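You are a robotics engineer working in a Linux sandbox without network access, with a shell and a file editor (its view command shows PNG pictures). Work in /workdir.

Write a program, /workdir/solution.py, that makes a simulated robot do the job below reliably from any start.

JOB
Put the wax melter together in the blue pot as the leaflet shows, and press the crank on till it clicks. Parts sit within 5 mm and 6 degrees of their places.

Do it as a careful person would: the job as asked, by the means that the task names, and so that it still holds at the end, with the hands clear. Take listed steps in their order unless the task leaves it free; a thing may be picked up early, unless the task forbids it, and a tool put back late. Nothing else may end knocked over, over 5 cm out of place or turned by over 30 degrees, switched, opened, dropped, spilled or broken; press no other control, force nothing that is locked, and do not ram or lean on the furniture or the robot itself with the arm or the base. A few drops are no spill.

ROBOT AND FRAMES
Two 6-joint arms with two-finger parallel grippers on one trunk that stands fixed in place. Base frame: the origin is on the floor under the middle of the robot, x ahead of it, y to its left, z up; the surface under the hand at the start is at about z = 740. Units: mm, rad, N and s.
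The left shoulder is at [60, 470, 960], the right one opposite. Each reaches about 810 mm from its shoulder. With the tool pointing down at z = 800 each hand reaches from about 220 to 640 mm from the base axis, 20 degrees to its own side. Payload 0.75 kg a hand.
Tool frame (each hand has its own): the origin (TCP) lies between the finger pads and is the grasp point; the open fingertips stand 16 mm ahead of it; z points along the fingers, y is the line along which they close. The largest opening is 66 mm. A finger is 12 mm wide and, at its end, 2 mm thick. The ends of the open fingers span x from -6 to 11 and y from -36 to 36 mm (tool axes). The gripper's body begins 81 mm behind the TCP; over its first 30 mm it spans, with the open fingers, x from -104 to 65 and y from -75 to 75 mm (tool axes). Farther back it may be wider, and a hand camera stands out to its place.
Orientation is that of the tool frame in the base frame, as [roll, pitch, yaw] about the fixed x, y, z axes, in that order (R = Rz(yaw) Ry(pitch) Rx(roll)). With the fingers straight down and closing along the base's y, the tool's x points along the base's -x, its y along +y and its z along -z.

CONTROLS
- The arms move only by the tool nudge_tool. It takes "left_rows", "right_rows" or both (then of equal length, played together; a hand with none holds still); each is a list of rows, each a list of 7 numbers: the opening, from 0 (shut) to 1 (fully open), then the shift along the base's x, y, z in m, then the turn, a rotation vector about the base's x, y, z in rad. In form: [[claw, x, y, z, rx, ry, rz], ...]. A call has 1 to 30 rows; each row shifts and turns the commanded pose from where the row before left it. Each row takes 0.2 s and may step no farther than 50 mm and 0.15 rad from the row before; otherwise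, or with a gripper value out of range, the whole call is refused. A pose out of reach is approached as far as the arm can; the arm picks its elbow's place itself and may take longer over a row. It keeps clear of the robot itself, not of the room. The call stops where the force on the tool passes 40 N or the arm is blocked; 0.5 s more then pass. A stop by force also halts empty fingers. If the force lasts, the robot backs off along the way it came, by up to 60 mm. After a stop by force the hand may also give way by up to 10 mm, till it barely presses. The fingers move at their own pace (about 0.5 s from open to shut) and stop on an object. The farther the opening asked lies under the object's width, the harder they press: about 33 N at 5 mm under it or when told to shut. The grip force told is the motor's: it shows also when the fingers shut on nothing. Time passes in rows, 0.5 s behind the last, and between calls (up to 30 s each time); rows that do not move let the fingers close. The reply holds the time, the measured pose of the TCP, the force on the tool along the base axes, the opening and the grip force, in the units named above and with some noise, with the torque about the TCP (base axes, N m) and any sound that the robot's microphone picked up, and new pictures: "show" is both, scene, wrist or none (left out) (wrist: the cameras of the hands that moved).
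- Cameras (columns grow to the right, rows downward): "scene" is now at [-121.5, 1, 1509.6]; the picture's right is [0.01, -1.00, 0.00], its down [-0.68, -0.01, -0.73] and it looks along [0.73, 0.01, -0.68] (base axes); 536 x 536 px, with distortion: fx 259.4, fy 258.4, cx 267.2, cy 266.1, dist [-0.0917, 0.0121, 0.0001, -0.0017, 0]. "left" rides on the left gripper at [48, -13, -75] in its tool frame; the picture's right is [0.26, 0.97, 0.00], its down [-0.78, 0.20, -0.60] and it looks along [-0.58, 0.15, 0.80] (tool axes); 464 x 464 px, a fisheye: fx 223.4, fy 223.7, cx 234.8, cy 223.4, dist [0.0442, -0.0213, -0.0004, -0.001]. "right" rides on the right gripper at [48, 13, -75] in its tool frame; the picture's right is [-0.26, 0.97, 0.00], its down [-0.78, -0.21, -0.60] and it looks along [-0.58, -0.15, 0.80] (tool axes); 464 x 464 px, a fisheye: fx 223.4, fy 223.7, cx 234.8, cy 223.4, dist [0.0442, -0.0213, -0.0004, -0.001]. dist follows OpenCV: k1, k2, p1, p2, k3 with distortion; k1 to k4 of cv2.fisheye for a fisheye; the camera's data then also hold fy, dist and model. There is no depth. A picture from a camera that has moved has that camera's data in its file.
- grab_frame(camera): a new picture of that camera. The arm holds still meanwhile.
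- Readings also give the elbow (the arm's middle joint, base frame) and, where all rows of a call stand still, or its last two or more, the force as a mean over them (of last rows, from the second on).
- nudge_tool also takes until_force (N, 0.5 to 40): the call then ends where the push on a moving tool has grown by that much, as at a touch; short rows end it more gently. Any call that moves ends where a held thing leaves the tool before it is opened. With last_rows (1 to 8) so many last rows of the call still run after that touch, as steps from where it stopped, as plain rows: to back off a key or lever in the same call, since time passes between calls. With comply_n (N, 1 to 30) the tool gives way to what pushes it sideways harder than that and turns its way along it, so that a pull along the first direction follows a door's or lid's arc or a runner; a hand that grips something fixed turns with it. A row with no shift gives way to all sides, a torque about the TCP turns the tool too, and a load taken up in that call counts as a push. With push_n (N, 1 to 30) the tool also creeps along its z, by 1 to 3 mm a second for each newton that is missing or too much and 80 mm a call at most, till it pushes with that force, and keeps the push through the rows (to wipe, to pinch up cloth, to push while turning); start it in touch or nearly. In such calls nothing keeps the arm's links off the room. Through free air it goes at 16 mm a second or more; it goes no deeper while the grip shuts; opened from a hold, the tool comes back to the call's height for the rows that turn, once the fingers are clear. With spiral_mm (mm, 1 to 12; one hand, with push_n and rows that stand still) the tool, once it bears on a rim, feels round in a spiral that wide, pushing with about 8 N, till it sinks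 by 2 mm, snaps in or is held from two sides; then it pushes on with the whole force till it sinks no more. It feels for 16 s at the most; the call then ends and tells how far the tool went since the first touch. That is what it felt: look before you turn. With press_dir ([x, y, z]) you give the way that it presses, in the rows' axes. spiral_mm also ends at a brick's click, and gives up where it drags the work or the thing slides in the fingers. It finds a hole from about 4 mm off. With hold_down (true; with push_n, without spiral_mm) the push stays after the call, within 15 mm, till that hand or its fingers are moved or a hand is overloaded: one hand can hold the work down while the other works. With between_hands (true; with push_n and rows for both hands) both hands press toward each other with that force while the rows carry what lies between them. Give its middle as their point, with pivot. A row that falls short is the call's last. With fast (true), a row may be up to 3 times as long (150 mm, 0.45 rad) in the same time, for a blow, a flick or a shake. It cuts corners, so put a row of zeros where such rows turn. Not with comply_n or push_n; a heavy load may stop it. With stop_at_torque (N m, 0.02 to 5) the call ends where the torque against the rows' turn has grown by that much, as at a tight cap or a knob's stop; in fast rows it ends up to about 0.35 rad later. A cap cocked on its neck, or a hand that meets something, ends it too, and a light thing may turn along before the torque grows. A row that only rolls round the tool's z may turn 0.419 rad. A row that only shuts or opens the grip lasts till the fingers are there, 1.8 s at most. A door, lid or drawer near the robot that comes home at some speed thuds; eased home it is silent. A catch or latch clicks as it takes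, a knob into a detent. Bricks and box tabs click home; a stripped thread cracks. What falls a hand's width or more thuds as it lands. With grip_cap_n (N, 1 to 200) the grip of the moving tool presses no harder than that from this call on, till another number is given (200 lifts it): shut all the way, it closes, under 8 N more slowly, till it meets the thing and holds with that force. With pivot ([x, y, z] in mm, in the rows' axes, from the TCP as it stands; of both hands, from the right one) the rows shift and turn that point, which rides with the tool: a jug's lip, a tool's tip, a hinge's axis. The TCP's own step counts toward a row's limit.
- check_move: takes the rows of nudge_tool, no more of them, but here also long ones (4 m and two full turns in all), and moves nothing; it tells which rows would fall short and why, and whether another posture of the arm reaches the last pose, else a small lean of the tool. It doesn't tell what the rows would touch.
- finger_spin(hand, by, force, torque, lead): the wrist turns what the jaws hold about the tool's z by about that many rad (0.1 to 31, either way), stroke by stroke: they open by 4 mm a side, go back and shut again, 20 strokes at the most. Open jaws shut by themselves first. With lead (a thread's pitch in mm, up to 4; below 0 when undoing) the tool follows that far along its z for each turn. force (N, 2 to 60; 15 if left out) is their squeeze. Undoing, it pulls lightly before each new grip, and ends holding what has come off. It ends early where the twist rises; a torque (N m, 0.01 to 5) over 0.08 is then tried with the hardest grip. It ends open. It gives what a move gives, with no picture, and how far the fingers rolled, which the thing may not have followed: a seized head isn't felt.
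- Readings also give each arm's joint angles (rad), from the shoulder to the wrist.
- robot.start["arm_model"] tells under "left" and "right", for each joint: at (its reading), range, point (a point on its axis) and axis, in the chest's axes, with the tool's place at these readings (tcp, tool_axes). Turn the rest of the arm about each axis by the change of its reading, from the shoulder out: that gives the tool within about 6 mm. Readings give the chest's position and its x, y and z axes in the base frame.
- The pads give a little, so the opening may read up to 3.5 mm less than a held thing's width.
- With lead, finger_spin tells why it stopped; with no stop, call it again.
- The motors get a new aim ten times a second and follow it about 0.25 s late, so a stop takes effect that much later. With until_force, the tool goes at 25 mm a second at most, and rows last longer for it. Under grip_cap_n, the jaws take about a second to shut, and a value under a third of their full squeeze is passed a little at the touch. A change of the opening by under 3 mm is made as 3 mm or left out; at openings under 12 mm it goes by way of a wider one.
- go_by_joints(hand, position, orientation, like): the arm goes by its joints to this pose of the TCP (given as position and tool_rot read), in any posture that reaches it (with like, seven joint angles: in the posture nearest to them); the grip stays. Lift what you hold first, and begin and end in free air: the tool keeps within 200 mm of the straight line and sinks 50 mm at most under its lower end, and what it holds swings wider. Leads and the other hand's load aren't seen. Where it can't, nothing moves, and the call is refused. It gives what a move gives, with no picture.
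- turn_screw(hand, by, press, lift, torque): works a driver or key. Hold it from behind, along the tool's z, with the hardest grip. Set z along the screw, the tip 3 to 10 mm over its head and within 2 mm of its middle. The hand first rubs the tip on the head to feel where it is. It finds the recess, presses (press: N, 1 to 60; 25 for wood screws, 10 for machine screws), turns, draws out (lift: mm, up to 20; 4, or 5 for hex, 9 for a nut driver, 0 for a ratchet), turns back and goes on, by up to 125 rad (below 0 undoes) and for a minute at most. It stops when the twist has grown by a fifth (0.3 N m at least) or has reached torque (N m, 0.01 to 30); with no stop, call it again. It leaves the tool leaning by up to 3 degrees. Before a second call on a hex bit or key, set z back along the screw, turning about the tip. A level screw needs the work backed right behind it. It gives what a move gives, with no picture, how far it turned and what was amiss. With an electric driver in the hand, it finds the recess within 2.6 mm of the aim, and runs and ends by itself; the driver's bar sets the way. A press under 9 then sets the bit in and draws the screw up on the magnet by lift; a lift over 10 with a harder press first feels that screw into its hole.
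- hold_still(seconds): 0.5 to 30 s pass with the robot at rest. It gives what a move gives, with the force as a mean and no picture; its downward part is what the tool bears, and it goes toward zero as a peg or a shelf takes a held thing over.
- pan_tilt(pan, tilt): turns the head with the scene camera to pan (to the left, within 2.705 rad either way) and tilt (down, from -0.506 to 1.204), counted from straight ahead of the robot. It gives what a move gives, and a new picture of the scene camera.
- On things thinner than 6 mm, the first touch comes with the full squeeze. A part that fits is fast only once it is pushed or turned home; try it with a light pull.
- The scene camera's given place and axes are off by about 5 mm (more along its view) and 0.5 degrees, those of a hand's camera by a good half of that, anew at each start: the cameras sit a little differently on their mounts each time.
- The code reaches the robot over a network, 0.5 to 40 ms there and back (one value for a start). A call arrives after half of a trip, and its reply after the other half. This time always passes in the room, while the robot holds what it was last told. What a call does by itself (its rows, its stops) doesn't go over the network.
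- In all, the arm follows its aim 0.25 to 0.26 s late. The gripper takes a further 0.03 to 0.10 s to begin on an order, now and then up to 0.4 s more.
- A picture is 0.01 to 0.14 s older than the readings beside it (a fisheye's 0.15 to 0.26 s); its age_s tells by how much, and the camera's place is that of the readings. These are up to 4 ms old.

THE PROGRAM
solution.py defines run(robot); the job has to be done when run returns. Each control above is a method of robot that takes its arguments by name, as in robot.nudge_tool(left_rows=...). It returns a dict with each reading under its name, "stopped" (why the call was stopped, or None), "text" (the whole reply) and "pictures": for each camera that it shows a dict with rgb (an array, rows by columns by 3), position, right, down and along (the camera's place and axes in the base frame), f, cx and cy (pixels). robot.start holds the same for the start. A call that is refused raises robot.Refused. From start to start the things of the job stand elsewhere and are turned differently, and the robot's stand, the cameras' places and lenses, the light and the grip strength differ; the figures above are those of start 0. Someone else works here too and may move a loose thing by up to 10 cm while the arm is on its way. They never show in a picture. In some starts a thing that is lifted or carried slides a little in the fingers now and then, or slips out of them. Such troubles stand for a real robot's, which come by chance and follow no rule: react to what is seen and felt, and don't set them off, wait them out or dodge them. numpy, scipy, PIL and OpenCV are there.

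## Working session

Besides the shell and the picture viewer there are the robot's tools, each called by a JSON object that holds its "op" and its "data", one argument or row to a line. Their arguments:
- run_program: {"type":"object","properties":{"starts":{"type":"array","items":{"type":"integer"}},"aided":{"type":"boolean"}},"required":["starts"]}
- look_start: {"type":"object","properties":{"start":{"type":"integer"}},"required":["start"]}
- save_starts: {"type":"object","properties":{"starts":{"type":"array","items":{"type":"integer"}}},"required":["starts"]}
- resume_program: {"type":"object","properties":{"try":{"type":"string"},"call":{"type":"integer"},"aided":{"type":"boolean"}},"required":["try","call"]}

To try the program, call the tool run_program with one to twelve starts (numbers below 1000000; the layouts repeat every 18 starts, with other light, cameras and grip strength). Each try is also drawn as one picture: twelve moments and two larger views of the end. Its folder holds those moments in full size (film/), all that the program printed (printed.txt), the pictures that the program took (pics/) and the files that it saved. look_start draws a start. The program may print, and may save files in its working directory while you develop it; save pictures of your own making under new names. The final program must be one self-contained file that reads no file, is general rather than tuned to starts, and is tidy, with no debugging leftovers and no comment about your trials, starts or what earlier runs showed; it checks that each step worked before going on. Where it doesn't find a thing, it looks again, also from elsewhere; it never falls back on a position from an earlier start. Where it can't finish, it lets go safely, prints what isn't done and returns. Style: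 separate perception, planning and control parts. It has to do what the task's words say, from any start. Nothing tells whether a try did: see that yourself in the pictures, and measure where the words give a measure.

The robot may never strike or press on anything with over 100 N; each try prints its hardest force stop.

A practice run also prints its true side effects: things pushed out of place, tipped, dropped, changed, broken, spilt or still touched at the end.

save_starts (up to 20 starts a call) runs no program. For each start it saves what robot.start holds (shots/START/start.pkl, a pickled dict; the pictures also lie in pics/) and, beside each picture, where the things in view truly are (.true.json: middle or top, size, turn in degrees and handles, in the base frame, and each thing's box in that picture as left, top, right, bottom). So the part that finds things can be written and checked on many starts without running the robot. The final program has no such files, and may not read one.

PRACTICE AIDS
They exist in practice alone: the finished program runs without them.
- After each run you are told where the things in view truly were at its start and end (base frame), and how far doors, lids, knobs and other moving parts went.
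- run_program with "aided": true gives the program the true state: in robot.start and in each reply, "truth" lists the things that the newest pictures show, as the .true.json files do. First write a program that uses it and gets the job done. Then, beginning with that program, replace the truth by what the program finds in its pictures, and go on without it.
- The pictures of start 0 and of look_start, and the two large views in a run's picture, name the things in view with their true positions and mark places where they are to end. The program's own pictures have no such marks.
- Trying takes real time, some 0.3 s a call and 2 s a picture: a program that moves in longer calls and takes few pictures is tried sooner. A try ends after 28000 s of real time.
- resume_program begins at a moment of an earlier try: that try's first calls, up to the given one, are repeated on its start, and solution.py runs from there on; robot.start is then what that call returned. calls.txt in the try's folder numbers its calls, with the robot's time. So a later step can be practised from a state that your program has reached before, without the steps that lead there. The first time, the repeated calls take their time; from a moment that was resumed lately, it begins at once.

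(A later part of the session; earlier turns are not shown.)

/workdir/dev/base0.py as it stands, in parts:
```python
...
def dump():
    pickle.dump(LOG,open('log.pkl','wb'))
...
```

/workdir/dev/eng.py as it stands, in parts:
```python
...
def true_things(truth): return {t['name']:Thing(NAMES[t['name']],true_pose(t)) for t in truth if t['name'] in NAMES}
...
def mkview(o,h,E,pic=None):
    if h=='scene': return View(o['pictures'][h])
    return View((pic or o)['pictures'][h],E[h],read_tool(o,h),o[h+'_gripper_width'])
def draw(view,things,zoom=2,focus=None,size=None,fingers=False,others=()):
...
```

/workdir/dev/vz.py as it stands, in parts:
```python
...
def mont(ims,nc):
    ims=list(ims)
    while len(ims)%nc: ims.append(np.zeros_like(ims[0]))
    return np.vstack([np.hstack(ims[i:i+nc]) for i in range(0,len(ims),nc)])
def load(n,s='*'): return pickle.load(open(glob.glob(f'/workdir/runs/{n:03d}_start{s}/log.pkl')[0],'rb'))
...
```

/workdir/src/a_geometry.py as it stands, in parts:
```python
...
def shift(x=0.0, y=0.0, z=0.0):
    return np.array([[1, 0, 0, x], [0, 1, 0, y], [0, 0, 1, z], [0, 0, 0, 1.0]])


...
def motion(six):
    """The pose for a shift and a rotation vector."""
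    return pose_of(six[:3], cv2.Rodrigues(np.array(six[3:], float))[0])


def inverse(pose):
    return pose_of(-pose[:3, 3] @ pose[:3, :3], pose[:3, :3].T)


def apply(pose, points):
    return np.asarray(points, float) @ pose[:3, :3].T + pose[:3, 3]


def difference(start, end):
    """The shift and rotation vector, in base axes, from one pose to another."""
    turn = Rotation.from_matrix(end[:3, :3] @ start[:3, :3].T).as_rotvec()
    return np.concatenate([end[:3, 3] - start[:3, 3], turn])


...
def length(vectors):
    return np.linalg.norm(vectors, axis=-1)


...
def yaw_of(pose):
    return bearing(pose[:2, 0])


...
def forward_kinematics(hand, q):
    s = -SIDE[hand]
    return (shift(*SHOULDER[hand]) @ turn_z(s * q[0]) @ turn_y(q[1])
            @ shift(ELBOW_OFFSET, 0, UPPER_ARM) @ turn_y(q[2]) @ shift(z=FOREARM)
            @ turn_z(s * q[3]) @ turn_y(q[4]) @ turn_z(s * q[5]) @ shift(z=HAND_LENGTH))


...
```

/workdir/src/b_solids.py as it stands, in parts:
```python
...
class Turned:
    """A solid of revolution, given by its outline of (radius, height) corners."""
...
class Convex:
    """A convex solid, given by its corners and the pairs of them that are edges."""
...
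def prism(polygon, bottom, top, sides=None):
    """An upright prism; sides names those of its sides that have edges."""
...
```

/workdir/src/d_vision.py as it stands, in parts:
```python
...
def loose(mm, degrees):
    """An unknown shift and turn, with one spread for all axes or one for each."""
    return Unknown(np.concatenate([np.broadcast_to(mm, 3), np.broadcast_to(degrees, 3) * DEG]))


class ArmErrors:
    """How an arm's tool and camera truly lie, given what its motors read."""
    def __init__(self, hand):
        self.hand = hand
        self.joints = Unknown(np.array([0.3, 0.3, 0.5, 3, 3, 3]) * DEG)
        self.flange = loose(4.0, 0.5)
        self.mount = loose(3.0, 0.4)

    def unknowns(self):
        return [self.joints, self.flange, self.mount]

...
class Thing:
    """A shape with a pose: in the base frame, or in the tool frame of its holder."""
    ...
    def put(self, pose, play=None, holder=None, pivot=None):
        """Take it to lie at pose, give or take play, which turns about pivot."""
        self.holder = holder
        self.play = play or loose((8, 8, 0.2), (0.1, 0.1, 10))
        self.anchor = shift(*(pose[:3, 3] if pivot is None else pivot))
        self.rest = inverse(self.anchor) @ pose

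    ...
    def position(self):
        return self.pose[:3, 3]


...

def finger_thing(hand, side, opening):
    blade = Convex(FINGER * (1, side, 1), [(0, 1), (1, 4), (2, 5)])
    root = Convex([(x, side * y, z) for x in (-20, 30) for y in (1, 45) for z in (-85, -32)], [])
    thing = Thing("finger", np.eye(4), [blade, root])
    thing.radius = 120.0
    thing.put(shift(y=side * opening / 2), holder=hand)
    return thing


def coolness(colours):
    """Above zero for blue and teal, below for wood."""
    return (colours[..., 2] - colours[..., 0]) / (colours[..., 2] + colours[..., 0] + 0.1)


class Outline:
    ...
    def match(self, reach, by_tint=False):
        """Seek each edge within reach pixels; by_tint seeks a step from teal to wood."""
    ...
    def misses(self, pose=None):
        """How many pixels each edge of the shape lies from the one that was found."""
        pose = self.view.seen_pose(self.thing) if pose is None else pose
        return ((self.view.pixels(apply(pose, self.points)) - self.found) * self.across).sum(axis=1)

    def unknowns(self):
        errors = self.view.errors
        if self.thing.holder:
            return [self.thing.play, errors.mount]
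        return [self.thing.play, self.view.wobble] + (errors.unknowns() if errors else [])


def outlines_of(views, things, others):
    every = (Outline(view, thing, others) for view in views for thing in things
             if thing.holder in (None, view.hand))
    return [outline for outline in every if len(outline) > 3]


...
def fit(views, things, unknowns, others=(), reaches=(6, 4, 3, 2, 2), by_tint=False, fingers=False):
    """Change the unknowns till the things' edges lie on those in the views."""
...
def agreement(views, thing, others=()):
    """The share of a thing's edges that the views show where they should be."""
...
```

View /workdir/m1.png

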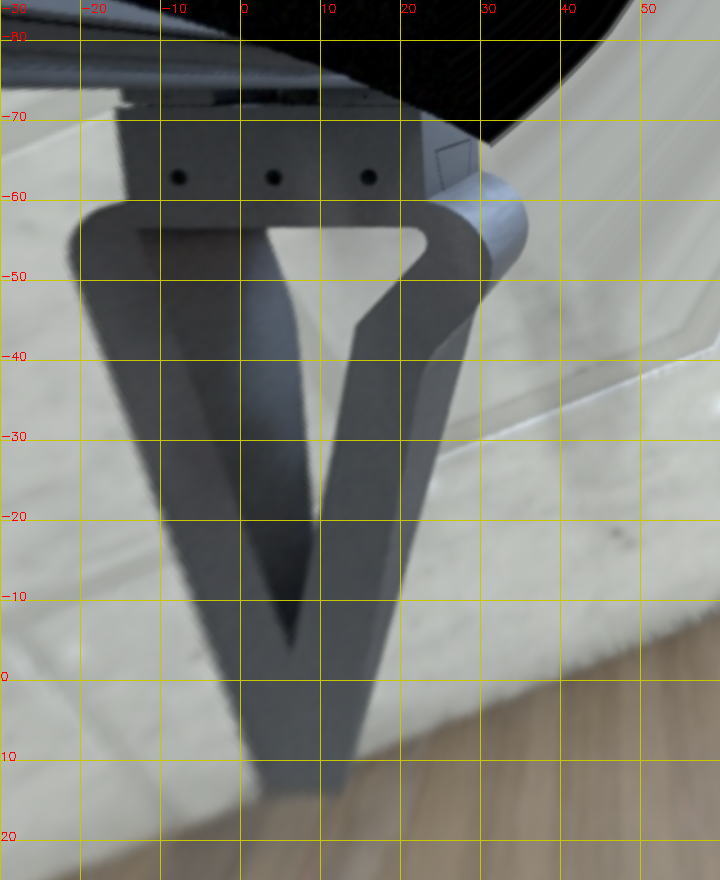

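```bash
cd /workdir && cat > src/c_shapes.py <<'EOF'
# Each shape stands on z = 0 about its own axis.  Once assembled, x of every
# part points to the pot's post.
POT_RADIUS, POT_HEIGHT, POST_X = 75.0, 85.0, 88.0
PORT_Y, BOSS_Y, KNOB_X = 34.0, -39.0, -54.0

SHAPES = {
    "tray": [Rim(149.3, 124.7, 25.5, 12.4)],
    "block": [box((-27.5, 27.5), (-85, 85), (0, 32), ()), Rim(27.6, 85.2, 5.5, 32)],
    "pot": [Turned([(0, 0), (74.3, 0), (POT_RADIUS, POT_HEIGHT), (72.6, POT_HEIGHT),
                    (72.6, 3), (0, 3)]),
            Turned([(3.8, 73), (3.8, 131), (2.2, 135), (0, 135)], shift(POST_X)),
            box((75, 96.5), (-8.5, 8.5), (60, 73), (0, 1, 2))]
           + [rod((-20, s * 105, 71), (20, s * 105, 71), 2.5) for s in (-1, 1)]
           + [rod((x, s * 72, 71), (x, s * 98, 71), 2.5) for s in (-1, 1) for x in (-25.3, 25.3)],
    "trivet": [Turned([(69, 0), (69, 14.8), (65.7, 14.8), (65.7, 0)]),
               box((-4.9, 4.9), (-65, 65), (0, 14.2), (1, 3))],
    "wax pot": [Turned([(0, 0), (59.5, 0), (60, 59), (70.5, 59), (70.5, 59.7), (60, 59.7),
                        (60, 94.8), (58.2, 94.8), (58.2, 2), (0, 2)]),
                Turned([(12.7, 2), (12.9, 29.5), (10, 29.5), (5, 20)])],
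    "stirrer": [Turned([(0, 0), (4, 0), (4, 141.7), (0, 141.7)]),
                box((-1.2, 1.2), (4, 47), (29.5, 43.5), (1, 2, 3)),
                box((-1.2, 1.2), (-47, -4), (29.5, 43.5), (0, 1, 3))],
    "lid": [Turned([(0, 0), (50, 0), (50, 9.5), (64.1, 9.5), (64.1, 11.5), (0, 11.5)]),
            Turned([(9.9, 11.5), (9.9, 45.6), (4.5, 45.6), (4.5, 11.5)]),
            Turned([(16.7, 11.5), (16.7, 11.51)], shift(y=PORT_Y)),
            Turned([(6.8, 11.5), (6.8, 24.6), (2.5, 24.6)], shift(y=BOSS_Y)),
            prism([(63, -14), (96, -14), (102, -8), (102, 8), (96, 14), (63, 14)], 9.5, 11.5, range(5)),
            Turned([(5.9, 11.5), (5.9, 11.51)], shift(POST_X))],
    "strainer": [Turned([(0, 0), (12, 0), (15.2, 3.1), (15.2, 20), (20, 20), (20, 31.8), (15, 31.8),
                         (13, 29.3), (13, 2), (0, 2)])],
    "stopper": [Turned([(0, 0), (9.7, 0), (11.7, 8.3), (17, 8.3), (17, 11.4), (7, 11.4), (7, 21.5),
                        (0, 21.5)])],
    "thermometer": [Turned([(0, 0), (2, 0), (2, 58.6), (14.8, 58.6), (14.8, 71.2), (0, 71.2)])],
    "crank": [Turned([(0, 10), (4, 10), (5.1, 0), (9.9, 0), (9.9, 19), (0, 19)]),
              box((-61.5, -9), (-6.3, 6.3), (0, 9.2), (0, 2, 3)),
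              Turned([(7.5, 9.2), (8.2, 30), (5.5, 35.7), (0, 35.7)], shift(KNOB_X))],
}

# One finger in the tool's frame, with the tip of its pad at y = 0.
FINGER_BLADE = np.array([(10, 0, 16), (0, 0, 16), (10, 2, 16), (0, 2, 16),
                         (-23, 6.5, -50), (20.5, 19, -39), (20.5, 5.4, -39), (-23, 22, -50)], float)
FINGER_ROOT = np.array([(x, y, z) for y in (6, 25.5) for x, z in
                        ((20.5, -39), (29, -48), (29.5, -54), (21, -72), (-18, -72), (-23, -50))])

EOF
python3 - <<'EOF'
import re
s=open('/workdir/src/d_vision.py').read()
a=s.index('def finger_thing'); b=s.index('def coolness')
s=s[:a]+'''def finger_thing(hand, side, opening):
    blade = Convex(FINGER_BLADE * (1, side, 1), [(0, 1), (1, 4), (2, 5)])
    thing = Thing("finger", np.eye(4), [blade, Convex(FINGER_ROOT * (1, side, 1), [])])
    thing.radius = 120.0
    thing.put(shift(y=side * opening / 2), holder=hand)
    return thing


'''+s[b:]
open('/workdir/src/d_vision.py','w').write(s)
EOF
cd dev && cat > f3.py <<'EOF'
import eng
from eng import *
VV=[]
for st in range(18):
    o=pickle.load(open(f'../shots/{st}/start.pkl','rb'))
    for h in SIDE: VV.append([(o,h,ArmErrors(h))])
for st in (3,10,11,15):
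    L=[o for o in load(6,st) if o['tag']=='finger']
    for h in SIDE:
        e=ArmErrors(h); VV.append([(o,h,e) for o in L[:3]])
def views(): return [[mkview(o,h,{h:e}) for o,h,e in g] for g in VV]
B=eng.FINGER_BLADE
idx=[((0,2),0),((0,2),2),((1,3),0),((1,3),2),((0,1),1),((2,3),1),((4,7),0),((4,),1),((5,6),0),((5,),1)]
for it,reach in enumerate((20,12,8,5,4,3,3,2,2,2,2)):
    G=views(); n=len(idx); H=np.eye(n)*0.05; g=np.zeros(n); keep=[]
    for V in G:
        m=V[0].errors.mount
        fit(V,[],[m],reaches=(reach,reach),fingers=True)
        OL=[o for v in V for o in outlines_of([v],v.fingers,[])]
        for o in OL: o.match(reach)
        r=np.concatenate([o.misses() for o in OL]); w=np.concatenate([o.trust for o in OL]); tol=max(.35*reach,.7); w=w/(1+(r/tol)**2)**1.5/tol**2
        Jm=[]
        for k in range(6):
            m.value[k]+=1e-4; Jm.append((np.concatenate([o.misses() for o in OL])-r)/1e-4); m.value[k]-=1e-4
        Jm=np.array(Jm).T; Jd=[]
        for rows,ax in idx:
            col=[]
            for o in OL:
                side=-1 if o.thing is o.view.fingers[0] else 1; Bs=B*(1,side,1); P=o.points.copy()
                for ci,(a,b) in enumerate([(0,1),(1,4),(2,5)]):
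                    mm=o.curve==ci; t=length(P[mm]-Bs[a])/length(Bs[b]-Bs[a])
                    o.points[mm,ax]+=1e-3*((a in rows)*(1-t)+(b in rows)*t)*(side if ax==1 else 1)
                col.append(o.misses()); o.points=P
            Jd.append((np.concatenate(col)-r)/1e-3)
        Jd=np.array(Jd).T
        Hm=(Jm.T*w)@Jm+np.diag(m.spread**-2); gm=(Jm.T*w)@r+m.value/m.spread**2; C=(Jd.T*w)@Jm
        H+=(Jd.T*w)@Jd-C@np.linalg.solve(Hm,C.T); g+=(Jd.T*w)@r-C@np.linalg.solve(Hm,gm); keep.append((m,Hm,gm,C,r))
    if it>1:
        d=-np.linalg.solve(H,g)
        for (rows,ax),x in zip(idx,d): B[list(rows),ax]+=x
        for m,Hm,gm,C,r in keep: m.value-=np.linalg.solve(Hm,gm+C.T@d)
print(B)
M=np.array([np.r_[V[0].mount[:3,:3]@V[0].errors.mount.value[:3],V[0].errors.mount.value[3:]/DEG] for V in G])
print(M.mean(0),M.std(0)); print(np.c_[M,[np.median(abs(k[4])) for k in keep]][[6,36,7,37,20,38,21,39,22,40,23,41,30,42,31,43]]); print(np.array([np.median(abs(k[4])) for k in keep]))
print(np.array([V[0].mount[:3,3] for V in G[:8]]))
G=views(); cv2.imwrite('../m1.png',mont([draw(v,[],1.3,fingers=True) for v in (G[0][0],G[37][2],G[5][0])],3))
EOF
python3 f3.py
```

```text
[[  9.52  -0.05  15.96]
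 [ -0.16  -0.05  16.01]
 [  9.52   2.81  15.96]
 [ -0.16   2.81  16.01]
 [-23.99   6.63 -50.  ]
 [ 20.63  25.83 -39.  ]
 [ 20.63   5.4  -39.  ]
 [-23.99  22.   -50.  ]]
[ 0.04 -0.37 -0.01 -0.01  0.17 -0.01] [2.28 2.04 2.42 0.17 0.16 0.14]
[[-0.69 -0.32 -3.51  0.07  0.2  -0.05  0.11]
 [-0.81 -0.77 -3.46  0.13  0.35 -0.09  0.34]
 [-1.92 -2.68  1.01 -0.07  0.13 -0.13  0.07]
 [-2.08 -2.78  0.69  0.06  0.29 -0.14  0.27]
 [-5.46  4.86  1.21 -0.17  0.26 -0.13  0.09]
 [-5.46  4.5   1.41 -0.15  0.42 -0.12  0.23]
 [ 0.55 -3.14  0.61 -0.08  0.2   0.1   0.12]
 [ 0.91 -2.53  1.27 -0.19 -0.1   0.17  0.21]
 [ 1.8  -1.69 -5.07  0.05  0.2  -0.04  0.08]
 [ 1.78 -1.83 -4.33 -0.04  0.37 -0.15  0.14]
 [-0.18  1.41  1.81 -0.04  0.05 -0.07  0.12]
 [-0.18  1.29  1.59 -0.03  0.19 -0.06  0.19]
 [-3.61 -0.15  1.53 -0.26  0.11 -0.11  0.09]
 [-3.7  -0.48  1.9  -0.32  0.18 -0.06  0.24]
 [ 2.27  0.64 -1.13 -0.01  0.09  0.12  0.23]
 [ 2.21  1.09  0.04 -0.15 -0.22  0.05  0.21]]
[0.11 0.12 0.06 0.13 0.12 0.15 0.11 0.07 0.11 0.11 0.11 0.15 0.12 0.1  0.11 0.15 0.07 0.11 0.13 0.16 0.09 0.12 0.08 0.12 0.1  0.1  0.14 0.16 0.09 0.12 0.09 0.23 0.23 0.08 0.17 0.09 0.34 0.27 0.23
 0.21 0.14 0.19 0.24 0.21]
[[ 48.75 -13.27 -75.38]
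 [ 48.06  13.21 -74.15]
 [ 48.85 -13.15 -75.27]
 [ 48.06  13.08 -74.23]
 [ 48.43 -13.01 -75.09]
 [ 47.92  13.1  -74.7 ]
 [ 48.8  -13.47 -75.39]
 [ 47.89  13.11 -74.6 ]]
```

View /workdir/m1.png

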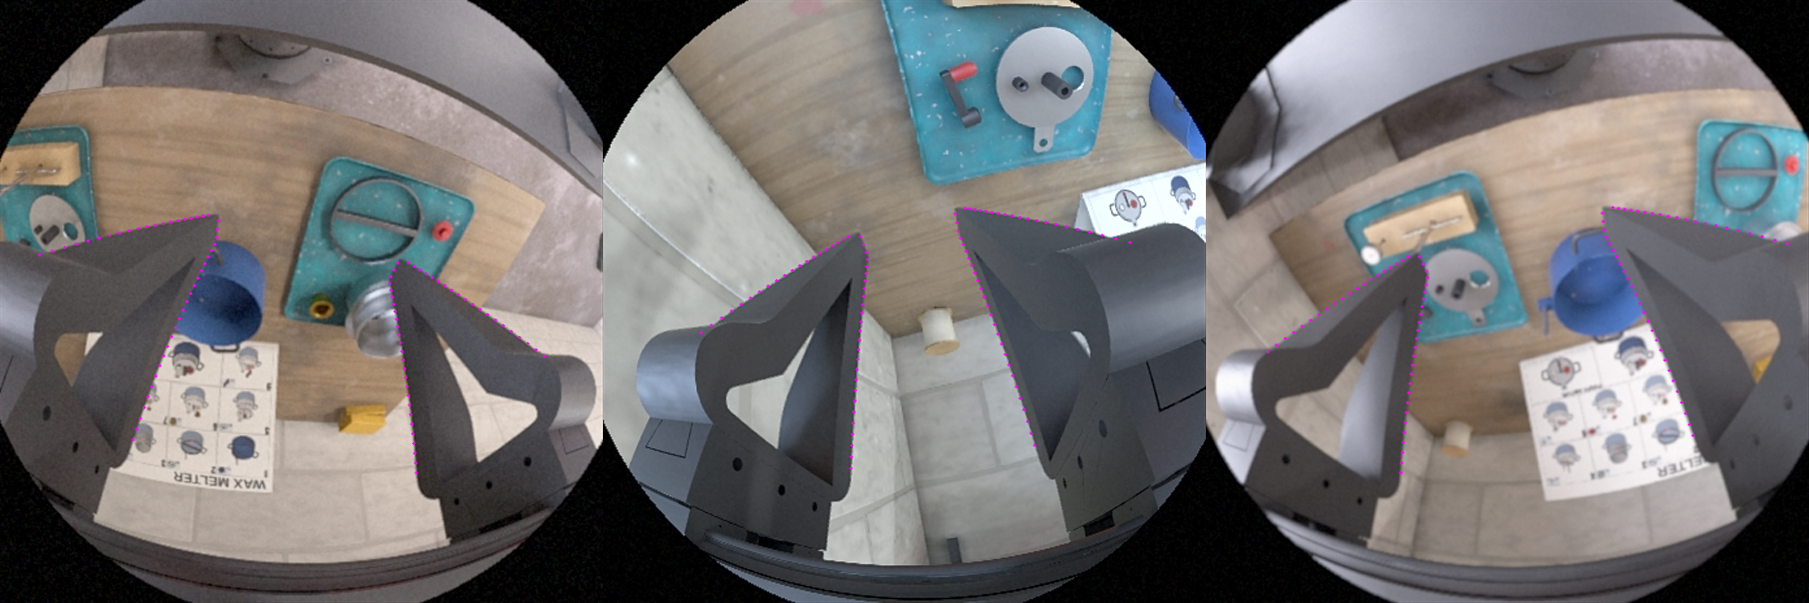

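```bash
cd /workdir && python3 - <<'EOF'
s=open('src/c_shapes.py').read()
a=s.index('FINGER_BLADE =');b=s.index('FINGER_ROOT')
s=s[:a]+'''FINGER_BLADE = np.array([(9.5, 0, 16), (-0.2, 0, 16), (9.5, 2.8, 16), (-0.2, 2.8, 16),
                         (-24, 6.6, -50), (20.6, 25.8, -39), (20.6, 5.4, -39), (-24, 25, -50)])
'''+s[b:]
open('src/c_shapes.py','w').write(s)
s=open('src/d_vision.py').read()
s=s.replace("self.mount = loose(3.0, 0.4)","self.mount = loose(2.5, 0.3)")
open('src/d_vision.py','w').write(s)
EOF
cd dev && cat > c1.py <<'EOF'
from eng import *
for st in map(int,sys.argv[1:]):
    L=load(6,st); E={h:ArmErrors(h) for h in SIDE}
    for h,names in (('left',['pot tray','trivet','wax pot','wax strainer','stopper','water pot']),('right',['lid tray','melter lid','stirrer block','stirrer','dial thermometer','water pot'])):
        T=true_things(L[0]['truth']); TT=list(T.values()); e=E[h]
        V=[mkview(o,h,E) for o in L if o['tag']=='cal']
        fit(V,[],[e.mount],reaches=(20,12,6,3,2),fingers=True); m0=e.mount.value.copy()
        fit(V,[T[names[0]]],[e.joints],TT,(30,20,10,6,4),by_tint=True)
        th=[T[n] for n in names]
        for t in th: t.play.spread[:2]=0.5
        fit(V,th,e.unknowns()+[t.play for t in th],TT,(5,4,3),fingers=True)
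        fit(V,th,e.unknowns()+[t.play for t in th]+[v.wobble for v in V],TT,(3,2,2),fingers=True)
        W=np.array([v.wobble.value for v in V])
        print(st,h[0],'j',e.joints.value/DEG,'fl',e.flange.value[:3],e.flange.value[3:]/DEG,'wob',W.std(0)[:3],W.std(0)[3:]/DEG,'ag',np.array([agreement(V,t,TT) for t in th]))
EOF
export OMP_NUM_THREADS=1; (python3 c1.py 0 1 2 3 5 > o3.txt 2>&1 &  python3 c1.py 9 10 11 12 15 > o10.txt 2>&1; wait); cat o3.txt o10.txt
```

```text
0 l j [ 1.48  0.14 -0.11 -4.11  0.22 -0.04] fl [-1.38  0.73 -0.73] [ 0.11 -0.03  0.  ] wob [0.2  0.12 0.2 ] [0.07 0.09 0.05] ag [0.94 0.76 0.75 0.73 0.81 0.71]
0 r j [ 0.8   0.1   0.14 -2.12 -0.04  3.13] fl [-1.21  0.5  -1.67] [-0.1  -0.2   0.09] wob [0.19 0.14 0.22] [0.07 0.09 0.04] ag [0.96 0.84 0.88 0.65 0.73 0.75]
1 l j [ 1.38  0.52 -0.88 -3.73  1.1  -3.08] fl [-1.6   0.34 -0.38] [0.11 0.02 0.09] wob [0.12 0.21 0.37] [0.08 0.1  0.06] ag [0.92 0.76 0.75 0.74 0.82 0.68]
1 r j [ 1.85 -0.59  1.26 -3.26 -2.93 -0.56] fl [-1.23  0.99 -2.31] [-0.2  -0.21 -0.02] wob [0.33 0.46 0.34] [0.15 0.15 0.09] ag [0.89 0.85 0.9  0.68 0.75 0.73]
2 l j [-1.72 -0.49  0.81  5.29 -1.41  1.77] fl [-0.1   0.15 -2.76] [ 0.05 -0.22 -0.05] wob [0.28 0.32 0.52] [0.11 0.11 0.12] ag [0.92 0.74 0.74 0.73 0.83 0.71]
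2 r j [ 0.13  0.26 -0.37 -0.78  1.15  2.77] fl [-2.25  0.07 -0.8 ] [-0.16 -0.06  0.08] wob [0.38 0.26 0.36] [0.1  0.11 0.11] ag [0.89 0.84 0.88 0.67 0.73 0.7 ]
3 l j [-0.42 -0.51  1.12  2.03 -2.27  2.19] fl [-0.03  0.14 -3.69] [ 0.18 -0.09 -0.06] wob [0.47 0.59 0.74] [0.08 0.16 0.06] ag [0.92 0.76 0.76 0.75 0.83 0.74]
3 r j [-1.04  0.22 -0.61  2.22  1.68  1.17] fl [-1.79 -0.4   0.31] [-0.01 -0.08  0.03] wob [0.25 0.2  0.32] [0.07 0.1  0.09] ag [0.9  0.89 0.96 0.69 0.73 0.75]
5 l j [ 2.    0.12  0.   -4.3  -1.46  1.25] fl [-0.97  0.06 -1.65] [ 0.31 -0.09 -0.03] wob [0.33 0.42 0.38] [0.09 0.09 0.06] ag [0.89 0.76 0.75 0.74 0.81 0.71]
5 r j [ 0.93 -0.46  1.05 -1.16 -2.27 -0.31] fl [-1.15 -0.17 -2.08] [-0.29 -0.11 -0.01] wob [0.45 0.56 0.56] [0.12 0.2  0.09] ag [0.84 0.82 0.9  0.69 0.71 0.67]
9 l j [-0.53  0.57 -1.13  0.6   2.37  1.15] fl [-1.84  0.64 -0.24] [ 0.04  0.02 -0.03] wob [0.17 0.27 0.51] [0.1  0.14 0.05] ag [0.88 0.75 0.74 0.71 0.8  0.7 ]
9 r j [ 0.17 -0.18  0.31 -0.14 -0.81 -1.53] fl [-1.01  0.35 -1.05] [-0.19 -0.05 -0.04] wob [0.3  0.37 0.31] [0.05 0.05 0.09] ag [0.95 0.89 0.95 0.69 0.72 0.76]
10 l j [-1.13 -0.03  0.06  3.06  0.02 -0.73] fl [-4.99  4.56  9.7 ] [-0.23  0.02  0.02] wob [0.12 0.19 0.25] [0.08 0.05 0.04] ag [0.91 0.77 0.77 0.78 0.86 0.74]
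10 r j [-0.76 -0.3   0.2   1.98  0.07  0.34] fl [-1.69 -0.31 -0.24] [-0.12 -0.05  0.01] wob [0.17 0.18 0.14] [0.05 0.04 0.1 ] ag [0.9  0.88 0.94 0.7  0.74 0.76]
11 l j [ 0.48  0.04  0.11 -1.04 -0.51 -0.66] fl [-0.98  0.19 -1.87] [ 0.13 -0.05  0.02] wob [0.13 0.14 0.24] [0.05 0.05 0.06] ag [0.92 0.75 0.73 0.75 0.82 0.63]
11 r j [-0.27 -0.46  0.76  0.84 -1.28  1.72] fl [-1.42  0.14 -1.19] [-0.04 -0.02  0.05] wob [0.25 0.34 0.32] [0.06 0.09 0.12] ag [0.95 0.89 0.95 0.68 0.71 0.75]
12 l j [-0.23 -0.02  0.21  0.45 -0.18  2.35] fl [-1.19  0.37 -1.74] [ 0.1  -0.18 -0.07] wob [0.22 0.19 0.24] [0.04 0.11 0.04] ag [0.88 0.76 0.74 0.77 0.81 0.69]
12 r j [-0.53 -0.36  0.74  1.7  -1.19  1.54] fl [-0.7   0.15 -2.32] [-0.03 -0.05  0.04] wob [0.34 0.32 0.4 ] [0.06 0.08 0.06] ag [0.95 0.89 0.94 0.71 0.71 0.76]
15 l j [-0.33 -0.25  0.4   1.55 -0.92 -0.74] fl [-0.69  0.07 -1.6 ] [0.09 0.04 0.02] wob [0.27 0.39 0.45] [0.08 0.09 0.08] ag [0.87 0.77 0.78 0.78 0.86 0.74]
15 r j [-0.1  -0.47  0.72  1.15 -1.47 -2.77] fl [-1.68 -0.26 -0.97] [-0.13 -0.11 -0.08] wob [0.32 0.35 0.33] [0.07 0.11 0.07] ag [0.82 0.8  0.9  0.67 0.7  0.67]
```

```bash
cd /workdir/dev && cat > s1.py <<'EOF'
from eng import *
for st in range(18):
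    import json
    tr=json.load(open(f'../shots/{st}/pics/000_scene.true.json'))['things']
    for c in('left','right'):
        tr+=[t for t in json.load(open(f'../shots/{st}/pics/000_{c}.true.json'))['things'] if t['name'] not in [x['name'] for x in tr]]
    T=true_things(tr); pot=T['water pot']
    C=np.vstack([apply(T[n].pose,[(a*150,b*125,0) for a in(-1,1) for b in(-1,1)]) for n in('pot tray','lid tray')])[:,:2]
    eq=ConvexHull(C).equations
    G=np.array([(x,y,740) for x in range(250,600,4) for y in range(-200,150,4)],float)
    ok=(G[:,:2]@eq[:,:2].T+eq[:,2]).max(1)<-50
    for n in('pot tray','lid tray'):
        ok&=length(np.maximum(abs(apply(inverse(T[n].pose),G)[:,:2])-(150,125),0))>90
    G=G[ok]; dl=length(G[:,:2]-SHOULDER['left'][:2]); dr=length(G[:,:2]-SHOULDER['right'][:2]); i=np.maximum(dl-20,dr).argmin()
    d=lambda h,p:int(length(p[:2]-SHOULDER[h][:2]))
    print(st,'pot',pot.position[:2].round(),int(yaw_of(pot.pose)/DEG),d('left',pot.position),d('right',pot.position),'spot',G[i,:2],int(dl[i]),int(dr[i]),'parts L',[d('left',T[n].position) for n in('trivet','wax pot','wax strainer','stopper')],'R',[d('right',T[n].position) for n in('stirrer','melter lid','dial thermometer','crank')], 'near',C[:,0].min().round())
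EOF
python3 s1.py
```

```text
0 pot [535.  29.] -77 648 688 spot [350. -12.] 562 542 parts L [391, 484, 551, 325] R [357, 456, 314, 462] near 298.0
1 pot [450. -16.] -39 623 598 spot [290. -12.] 534 512 parts L [351, 437, 511, 279] R [307, 396, 252, 410] near 228.0
2 pot [502. -56.] -89 686 605 spot [342. -12.] 558 537 parts L [401, 499, 564, 340] R [349, 447, 305, 461] near 288.0
3 pot [488. -19.] 157 650 621 spot [330. -12.] 552 531 parts L [374, 480, 506, 321] R [349, 444, 301, 445] near 280.0
4 pot [519. -16.] -23 668 645 spot [350. -12.] 562 542 parts L [392, 485, 555, 325] R [357, 456, 314, 502] near 297.0
5 pot [508. -23.] 179 666 632 spot [330. -12.] 552 531 parts L [387, 499, 554, 340] R [352, 446, 303, 414] near 277.0
6 pot [505. -38.] 92 675 620 spot [342. -12.] 558 537 parts L [429, 514, 623, 356] R [336, 443, 306, 480] near 279.0
7 pot [436.   9.] -4 595 608 spot [294. -12.] 535 514 parts L [351, 439, 477, 281] R [307, 406, 264, 445] near 240.0
8 pot [548. -76.] 5 732 627 spot [386. -28.] 595 549 parts L [485, 557, 633, 403] R [357, 468, 335, 511] near 330.0
9 pot [553. -22.] -88 696 665 spot [402. -12.] 591 571 parts L [457, 552, 620, 392] R [399, 502, 362, 549] near 348.0
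10 pot [504.  -6.] -140 650 641 spot [330. -12.] 552 531 parts L [391, 484, 512, 325] R [334, 431, 289, 453] near 271.0
11 pot [564.  -0.] -160 689 689 spot [386. -12.] 581 562 parts L [438, 541, 597, 381] R [363, 475, 345, 503] near 322.0
12 pot [558. -22.] 29 700 669 spot [398. -12.] 588 569 parts L [432, 531, 554, 372] R [392, 497, 359, 525] near 343.0
13 pot [504. -27.] -8 666 626 spot [334. -12.] 554 533 parts L [400, 487, 572, 328] R [334, 440, 304, 478] near 272.0
14 pot [445. -24.] -178 626 589 spot [290. -12.] 534 512 parts L [351, 437, 496, 279] R [308, 400, 256, 416] near 234.0
15 pot [424. -15.] -1 606 582 spot [302. -12.] 539 518 parts L [351, 437, 471, 279] R [317, 412, 268, 431] near 248.0
16 pot [452. -93.] 7 686 543 spot [294. -48.] 568 482 parts L [423, 484, 546, 333] R [261, 368, 233, 410] near 233.0
17 pot [437. -60.] 14 650 557 spot [294. -12.] 535 514 parts L [386, 458, 580, 303] R [279, 381, 242, 414] near 239.0
```

```bash
cd /workdir && python3 - <<'EOF'
s=open('src/d_vision.py').read()
s=s.replace("np.array([0.3, 0.3, 0.5, 3, 3, 3])","np.array([1.2, 0.5, 1, 3, 2, 2.5])").replace("self.flange = loose(4.0, 0.5)","self.flange = loose(1.5, 0.15)")
open('src/d_vision.py','w').write(s)
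EOF
cd dev; export OMP_NUM_THREADS=1; (python3 c1.py 1 2 3 > o3.txt 2>&1 &  python3 c1.py 5 9 15 > o10.txt 2>&1; wait); cat o3.txt o10.txt; cat e3.py; sed -n 1,40p ../runs/005_start3/printed.txt | cut -c1-200
```

```text
1 l j [ 1.43  0.58 -0.95 -3.77  1.15 -3.08] fl [-1.58  0.26 -0.45] [0.09 0.01 0.01] wob [0.13 0.2  0.36] [0.08 0.1  0.06] ag [0.92 0.76 0.75 0.74 0.83 0.68]
1 r j [ 1.95 -0.72  1.37 -3.33 -3.02 -0.47] fl [-1.39  1.02 -2.11] [-0.15 -0.13 -0.  ] wob [0.37 0.46 0.35] [0.18 0.14 0.08] ag [0.89 0.85 0.91 0.68 0.75 0.73]
2 l j [-1.79 -0.6   0.9   5.34 -1.45  1.73] fl [-0.22  0.21 -2.33] [ 0.01 -0.15 -0.01] wob [0.29 0.32 0.55] [0.1  0.12 0.12] ag [0.92 0.74 0.74 0.73 0.83 0.71]
2 r j [ 0.12  0.3  -0.4  -0.77  1.16  2.82] fl [-2.18  0.08 -0.89] [-0.11 -0.04  0.01] wob [0.4  0.26 0.36] [0.1  0.11 0.11] ag [0.89 0.84 0.88 0.67 0.73 0.7 ]
3 l j [-0.45 -0.62  1.2   2.05 -2.31  2.24] fl [-0.15  0.15 -3.23] [ 0.1  -0.05 -0.01] wob [0.49 0.58 0.76] [0.08 0.16 0.06] ag [0.92 0.76 0.76 0.75 0.83 0.74]
3 r j [-1.09  0.26 -0.65  2.25  1.71  1.16] fl [-1.73 -0.39  0.24] [ 0.01 -0.05  0.  ] wob [0.26 0.19 0.31] [0.08 0.1  0.09] ag [0.89 0.89 0.96 0.68 0.73 0.76]
5 l j [ 2.07  0.11 -0.   -4.36 -1.45  1.38] fl [-1.06 -0.09 -1.49] [ 0.23 -0.06 -0.  ] wob [0.33 0.42 0.39] [0.1  0.09 0.06] ag [0.89 0.76 0.75 0.74 0.81 0.71]
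5 r j [ 0.96 -0.56  1.12 -1.18 -2.31 -0.26] fl [-1.26 -0.09 -1.66] [-0.2  -0.07 -0.  ] wob [0.48 0.57 0.57] [0.12 0.18 0.09] ag [0.84 0.82 0.9  0.69 0.7  0.67]
9 l j [-0.54  0.67 -1.24  0.61  2.44  1.16] fl [-1.72  0.6  -0.48] [ 0.02  0.01 -0.  ] wob [0.21 0.28 0.53] [0.1  0.14 0.05] ag [0.88 0.75 0.74 0.71 0.8  0.7 ]
9 r j [ 0.17 -0.21  0.33 -0.14 -0.83 -1.55] fl [-1.03  0.36 -0.92] [-0.13 -0.04 -0.01] wob [0.31 0.38 0.32] [0.04 0.05 0.09] ag [0.95 0.89 0.95 0.69 0.72 0.76]
15 l j [-0.35 -0.29  0.43  1.56 -0.93 -0.77] fl [-0.73  0.08 -1.42] [0.06 0.03 0.  ] wob [0.28 0.38 0.47] [0.07 0.09 0.08] ag [0.87 0.77 0.78 0.78 0.85 0.74]
15 r j [-0.12 -0.54  0.78  1.16 -1.51 -2.85] fl [-1.74 -0.29 -0.84] [-0.1  -0.07 -0.01] wob [0.34 0.35 0.33] [0.08 0.11 0.07] ag [0.81 0.8  0.91 0.67 0.7  0.67]
def run(robot):
    L=Arm(robot,'left'); R=Arm(robot,'right')
    L.move([330,400,1080],DOWN)
    D=[]
    def go(q,n=1,still=0):
        p,Q=fk('right',q)
        rows=R.rows(p,Q)
        if len(rows)<n: rows=[[rows[0][0]]+[x*len(rows)/n for x in rows[0][1:]]]*n
        o=robot.nudge_tool(right_rows=[[float(x) for x in r] for r in rows]+[[1,0,0,0,0,0,0]]*still); R.take(o); R.cp,R.cR=p,Q
        D.append((q.copy(),ik('right',R.p,R.R),o['right_ft_force'],o['right_torque'],o['clock'],o['right_joint angles']))
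    p=[380,-60,950]
    R.move(p,ori(az('right',p),0))
    q0=ik('right',R.cp,R.cR)
    go(q0)
    st=np.array([.002,.002,.003,.006,.006,.006])
    for k in list(range(1,11))+list(range(9,-11,-1))+list(range(-9,1)):
        go(q0-st*k)
        if abs(k)==10:
            go(q0-st*k,still=10);go(q0-st*k,still=25)
    for k in (10,0,-10,0,10,0): go(q0-st*k)
    for k in (10,0,-10,0,10,0): go(q0-st*k,8)
    pickle.dump(D,open('log.pkl','wb'))
```

```bash
cd /workdir/dev && cat > c2.py <<'EOF'
from eng import *
OUT={}
for st in map(int,sys.argv[2:]):
    L=load(6,st); E={h:ArmErrors(h) for h in SIDE}
    for h,names in (('left',['pot tray','trivet','wax pot','wax strainer','stopper','water pot']),('right',['lid tray','melter lid','stirrer block','stirrer','dial thermometer','water pot'])):
        T=true_things(L[0]['truth']); TT=list(T.values()); e=E[h]
        LL=[o for o in L if o['tag'] in('cal','pot') and h in o['pictures']]
        V=[mkview(o,h,E) for o in LL]
        fit(V,[],[e.mount],reaches=(20,12,6,3,2),fingers=True); m0=e.mount.value.copy()
        fit(V[:9],[T[names[0]]],[e.joints],TT,(30,20,10,6,4),by_tint=True)
        th=[t for t in TT if t.name!='crank']
        for t in th: t.play.spread[:2]=0.3
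        fit(V,th,e.unknowns()+[t.play for t in th],TT,(5,4,3),fingers=True)
        for v in V: v.wobble.spread*=5
        fit(V,th,e.unknowns()+[t.play for t in th]+[v.wobble for v in V],TT,(3,2,2),fingers=True)
        OUT[st,h]=[(v.q,v.tool,np.r_[o[h+'_ft_force'],o[h+'_torque']],o[h+'_joint angles'],v.mount) for v,o in zip(V,LL)]
pickle.dump(OUT,open(sys.argv[1],'wb'))
EOF
export OMP_NUM_THREADS=1; (python3 c2.py ka.pkl 1 2 3 12 &  python3 c2.py kb.pkl 5 9 15 11; wait); cat > c3.py <<'EOF'
from eng import *
from scipy.optimize import least_squares
D={**pickle.load(open('ka.pkl','rb')),**pickle.load(open('kb.pkl','rb'))}
k=(3,'left')
for q,T,F,ja,m in D[k]:
    R=forward_kinematics(k[1],q); d=difference(R,T); print(q,'d',d[:3],d[3:]/DEG,'tool',d[3:]@R[:3,:3]/DEG,'mount',m[:3,3],'ja-q',(np.delete(ja,2)-q)/DEG)
EOF
python3 c3.py
```

```text
[0.57 0.1  1.6  0.04 1.71 0.11] d [-0.75 -5.72  0.32] [-2.26 -0.72  3.34] tool [ 2.53 -1.68 -2.75] mount [ 48.56 -13.19 -75.31] ja-q [-0.09  0.02 -0.05  0.08 -0.   -0.11]
[0.57 0.46 1.37 0.05 1.84 0.07] d [-0.93 -4.36 -2.51] [-1.89 -0.93  3.36] tool [ 2.74 -1.75 -2.28] mount [ 48.66 -13.08 -75.33] ja-q [-0.03  0.03  0.06 -0.02  0.04  0.05]
[ 0.59  0.28  1.61 -0.36  1.51 -1.02] d [-2.75 -5.31 -3.59] [-2.83 -0.99  2.64] tool [-0.08 -2.83 -2.82] mount [ 48.62 -13.14 -75.31] ja-q [-0.   -0.08  0.05 -0.04 -0.03 -0.06]
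[ 0.51  0.15  1.77 -0.45  0.94 -2.13] d [-4.34 -3.58  0.25] [-3.67 -0.6   2.47] tool [-2.12 -0.54 -3.89] mount [ 48.45 -13.12 -75.32] ja-q [ 0.02 -0.01  0.15 -0.07 -0.15  0.01]
[ 0.15  0.18  1.75  0.01  1.26 -1.73] d [-0.94 -2.96  0.63] [-2.21 -1.73  3.63] tool [-2.36 -1.75 -3.53] mount [ 48.9  -12.71 -75.05] ja-q [-0.02 -0.01 -0.05 -0.07  0.06 -0.05]
[ 0.55 -0.31  2.32 -0.04  0.88  0.19] d [-0.8  -3.39  4.27] [-3.27 -0.22  3.53] tool [ 1.96 -1.48 -4.15] mount [ 48.9  -13.15 -74.93] ja-q [-0.03 -0.    0.02  0.09 -0.09 -0.12]
[ 0.76  0.38  1.45 -0.02  1.32  1.71] d [-2.35 -2.87  1.49] [-2.97 -0.15  3.43] tool [ 1.81  2.32 -3.45] mount [ 48.58 -13.09 -75.21] ja-q [-0.02 -0.07 -0.01  0.1  -0.08 -0.16]
[0.3  0.08 1.87 0.48 0.94 1.99] d [1.29 2.29 4.32] [-2.19 -0.09  4.26] tool [ 1.38  2.09 -4.08] mount [ 48.86 -13.35 -75.42] ja-q [ 0.    0.03  0.03  0.02 -0.01  0.03]
[0.35 0.57 1.13 0.39 1.62 1.16] d [ 0.85 -0.64  1.74] [-1.76 -0.48  3.91] tool [ 3.03  1.   -2.91] mount [ 48.49 -13.33 -75.09] ja-q [-0.05 -0.04  0.15  0.04 -0.07 -0.04]
[0.93 0.8  0.72 0.15 1.71 1.14] d [-2.58 -4.97  1.34] [-2.48  0.26  3.17] tool [ 2.89  0.76 -2.71] mount [ 48.77 -12.82 -75.6 ] ja-q [ 0.04 -0.05  0.12  0.02 -0.12 -0.12]
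[0.91 0.79 0.77 0.02 1.6  0.05] d [-2.28 -5.85  1.32] [-2.92  0.25  3.09] tool [ 2.18 -2.09 -3.01] mount [ 48.86 -12.82 -75.4 ] ja-q [-0.06 -0.11  0.21  0.07 -0.09 -0.11]
[ 0.84  0.95  0.42 -0.14  1.88 -1.1 ] d [-3.36 -4.95 -0.55] [-2.99 -0.17  2.39] tool [-0.72 -2.87 -2.44] mount [ 48.92 -12.96 -75.41] ja-q [-0.06  0.04 -0.07 -0.01  0.03 -0.07]
```

```bash
cd /workdir/dev && cat > c3.py <<'EOF'
from eng import *
from scipy.optimize import least_squares
D={**pickle.load(open('ka.pkl','rb')),**pickle.load(open('kb.pkl','rb'))}
def jac(h,q):
    T=forward_kinematics(h,q); return np.array([difference(T,forward_kinematics(h,q+1e-5*e))/1e-5 for e in np.eye(6)]).T
def grav(h,q):
    s=-SIDE[h]; a=math.sin(q[1]+.196); b=math.sin(q[1]+q[2]); J=jac(h,q)
    return np.array([0,(J[2,1]*.6-300*a*.9-150*b*.6)/400,(J[2,2]*.6-150*b*.6)/200,J[2,3]/200,J[2,4]/200,0])
def model(name,h,q,x,J,F,g):
    d=x[:6].copy()
    if 'comp' in name: d[:3]-=x[12]*np.linalg.solve(J[:3,:3].T@J[:3,:3]+(x[13]*100+30)**2*np.eye(3),J[:3,:3].T@J[:3,3:]@d[3:])
    if 'gain' in name: d+=x[14:20]*q*.05
    if 'sag' in name: d+=x[20:26]*g*.05
    if 'lash' in name: d+=x[26:32]*np.tanh((J[:3].T@F[:3]/1000+J[3:].T@F[3:])/[.1,1,1,.05,.05,.05])*.02
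    return forward_kinematics(h,q+d)@motion(x[6:12])
for k,rows in D.items():
    h=k[1]; JJ=[jac(h,r[0]) for r in rows]; G=[grav(h,r[0]) for r in rows]; out=''
    for name in('base','comp','gain','sag','lash'):
        f=lambda x:np.r_[np.concatenate([difference(model(name,h,r[0],x,J,r[2],g)@shift(z=100),r[1]@shift(z=100))*[1,1,1,150,150,150] for r,J,g in zip(rows,JJ,G)]),x[12:]*.3]
        s=least_squares(f,np.zeros(32),max_nfev=8); out+=f' {name} {np.std(s.fun[:-20]):.2f}'+(f' {s.x[12:14]} {s.x[:6]/DEG} {s.x[6:9]}' if name=='comp' else '')
    print(k,out)
EOF
python3 c3.py
```

```text
(1, 'left')  base 0.63 comp 0.61 [ 0.07 -0.41] [  1.27   0.65  -0.96  -3.73   1.07 -30.27] [-1.53  1.33 -0.84] gain 0.40 sag 0.51 lash 0.61
(1, 'right')  base 0.96 comp 0.89 [0.2  0.02] [ 1.65 -0.34  1.18 -3.45 -3.25  9.15] [-1.22  1.21 -2.81] gain 0.77 sag 0.83 lash 0.89
(2, 'left')  base 0.82 comp 0.78 [ 0.12 -0.18] [ -1.5   -0.57   0.94   5.41  -1.53 -50.27] [-0.2  -0.09 -2.43] gain 0.58 sag 0.69 lash 0.74
(2, 'right')  base 0.63 comp 0.57 [ 0.38 -0.09] [-0.06  0.26 -0.38 -0.75  1.39 78.13] [-0.59  1.81 -0.94] gain 0.41 sag 0.48 lash 0.53
(3, 'left')  base 1.03 comp 0.93 [ 0.32 -0.23] [-0.09 -0.47  1.08  2.05 -2.67 -5.38] [-0.56 -0.58 -2.81] gain 0.66 sag 0.78 lash 0.89
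(3, 'right')  base 0.54 comp 0.54 [0.07 0.  ] [-1.09  0.34 -0.77  2.33  1.85 11.43] [-1.76 -0.24 -0.04] gain 0.41 sag 0.43 lash 0.51
(12, 'left')  base 0.46 comp 0.45 [ 0.25 -0.07] [ -0.22   0.01   0.19   0.51  -0.17 -38.51] [-0.71  1.35 -1.25] gain 0.44 sag 0.43 lash 0.39
(12, 'right')  base 0.59 comp 0.56 [ 0.23 -0.25] [-0.3  -0.3   0.73  1.62 -1.34 26.76] [-0.18  1.04 -2.3 ] gain 0.40 sag 0.48 lash 0.54
(5, 'left')  base 0.81 comp 0.81 [ 0.04 -0.02] [  1.99   0.09   0.23  -4.42  -1.7  -30.37] [-1.41  0.55 -1.48] gain 0.64 sag 0.66 lash 0.74
(5, 'right')  base 1.04 comp 0.94 [ 0.4  -0.21] [ 0.97 -0.24  0.93 -1.46 -2.76 30.74] [-0.58  1.12 -2.19] gain 0.64 sag 0.73 lash 0.95
(9, 'left')  base 0.69 comp 0.67 [0.21 0.18] [ -0.56   0.76  -1.38   0.72   2.89 -20.6 ] [-1.23  1.24 -0.98] gain 0.53 sag 0.55 lash 0.65
(9, 'right')  base 0.45 comp 0.42 [ 0.44 -0.3 ] [ 0.18 -0.21  0.34 -0.14 -1.06  0.34] [-1.33  0.5  -0.46] gain 0.33 sag 0.36 lash 0.39
(15, 'left')  base 0.71 comp 0.65 [ 0.35 -0.4 ] [ -0.14  -0.33   0.48   1.67  -1.1  -61.68] [-0.8   0.96 -0.71] gain 0.53 sag 0.56 lash 0.67
(15, 'right')  base 0.78 comp 0.73 [ 0.27 -0.1 ] [-0.03 -0.76  0.95  1.25 -1.79 -2.82] [-1.92  0.59 -0.28] gain 0.62 sag 0.72 lash 0.72
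(11, 'left')  base 0.47 comp 0.47 [0. 0.] [ 0.54  0.14  0.06 -1.1  -0.52 49.18] [-0.57 -0.86 -1.84] gain 0.38 sag 0.43 lash 0.45
(11, 'right')  base 0.53 comp 0.48 [ 0.37 -0.45] [-0.09 -0.34  0.64  0.81 -1.47 -2.29] [-1.38  0.68 -1.16] gain 0.35 sag 0.42 lash 0.44
```

```bash
cd /workdir/dev && cat > c4.py <<'EOF'
exec(open('c3.py').read().split('for k,rows')[0])
def model(h,q,x,m):
    qq=q-[.5,.3,1.4,0,1.4,0]
    return forward_kinematics(h,q+x[:6]+x[12:18]*qq*.03*m[:6]+x[18:24]*(1-np.cos(qq))*.03*m[6:])@motion(x[6:12])
for k,rows in D.items():
    h=k[1]; out=''
    for m in ([1]*6+[0]*6,[1]*12):
        f=lambda x:np.r_[np.concatenate([difference(model(h,r[0],x,np.array(m))@shift(z=200),r[1]@shift(z=200))*[1,1,1,100,100,150] for r in rows]),x[12:]*.3,x[6:9]*.2,x[9:12]*100]
        s=least_squares(f,np.zeros(24),max_nfev=8); out+=f' rms {np.std(s.fun[:-18]):.2f} '+(f'o {s.x[:6]/DEG} g {s.x[12:18]*.03/DEG} fl {s.x[6:9]}' if not m[-1] else '')
    print(k[0],h[0],out)
EOF
python3 c4.py
```

```text
1 l  rms 0.34 o [ 1.42  0.96 -1.43 -3.72  1.3  -2.98] g [-0.25  0.09  0.4  -0.    0.16  0.02] fl [-1.75  0.24 -0.98] rms 0.29 
1 r  rms 0.65 o [ 1.73 -0.81  1.44 -3.18 -2.96 -0.48] g [-0.35  0.49 -0.03 -0.5  -0.37 -0.01] fl [-1.29  1.62 -1.09] rms 0.56 
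2 l  rms 0.49 o [-1.72 -1.    1.05  5.26 -1.35  2.02] g [ 0.47  0.53  0.08 -0.31 -0.1   0.05] fl [-0.64  0.28 -0.49] rms 0.42 
2 r  rms 0.38 o [-0.03  0.78 -0.67 -0.66  1.09  2.57] g [-0.35 -0.03  0.39  0.6   0.55  0.  ] fl [-1.68  0.15 -3.23] rms 0.36 
3 l  rms 0.56 o [-0.35 -1.2   1.41  1.97 -2.12  2.6 ] g [ 0.48  0.62 -0.08 -0.57 -0.29  0.05] fl [-0.96 -0.15  0.23] rms 0.44 
3 r  rms 0.36 o [-1.07  0.67 -0.76  2.26  1.63  0.93] g [-0.12 -0.49 -0.06  0.39  0.26 -0.05] fl [-1.34 -0.61 -2.12] rms 0.33 
12 l  rms 0.42 o [-0.26 -0.08  0.55  0.49 -0.48  2.34] g [ 0.04  0.12  0.06  0.36  0.26 -0.05] fl [-1.45  0.62 -2.42] rms 0.40 
12 r  rms 0.34 o [-0.39 -0.77  1.01  1.57 -1.2   1.81] g [ 0.26  0.23 -0.19 -0.22 -0.29  0.01] fl [-0.96  0.56 -0.6 ] rms 0.31 
5 l  rms 0.56 o [ 2.   -0.34  0.26 -4.29 -1.54  1.56] g [-0.18  0.74  0.19 -0.56 -0.21  0.01] fl [-1.65 -0.46  0.65] rms 0.48 
5 r  rms 0.54 o [ 1.   -1.14  1.59 -1.22 -2.3   0.1 ] g [ 0.31  0.35 -0.48 -0.53 -0.62 -0.02] fl [-1.38  0.89  0.77] rms 0.47 
9 l  rms 0.49 o [-0.48  1.27 -1.88  0.58  2.82  1.11] g [-0.04 -0.11  0.37  0.19  0.34  0.06] fl [-1.59  0.8  -1.93] rms 0.43 
9 r  rms 0.27 o [ 0.18 -0.53  0.57 -0.11 -0.85 -1.47] g [ 0.11  0.12 -0.15 -0.31 -0.17 -0.03] fl [-1.32  0.47  0.52] rms 0.24 
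15 l  rms 0.47 o [-0.34 -0.69  0.57  1.57 -0.77 -0.59] g [ 0.26  0.24 -0.15 -0.46 -0.32  0.01] fl [-1.41  0.17  1.2 ] rms 0.37 
15 r  rms 0.52 o [-0.1  -1.22  1.31  1.14 -1.55 -2.64] g [ 0.19 -0.26 -0.53 -0.55 -0.57 -0.03] fl [-1.98  0.35  1.42] rms 0.50 
11 l  rms 0.32 o [ 0.51 -0.03  0.08 -1.06 -0.46 -0.5 ] g [-0.05  0.79  0.56  0.15  0.33  0.04] fl [-1.22 -0.15 -1.53] rms 0.30 
11 r  rms 0.30 o [-0.19 -0.7   0.96  0.81 -1.28  1.96] g [ 0.21  0.02 -0.3  -0.19 -0.23 -0.01] fl [-1.4   0.61 -0.17] rms 0.25 
```

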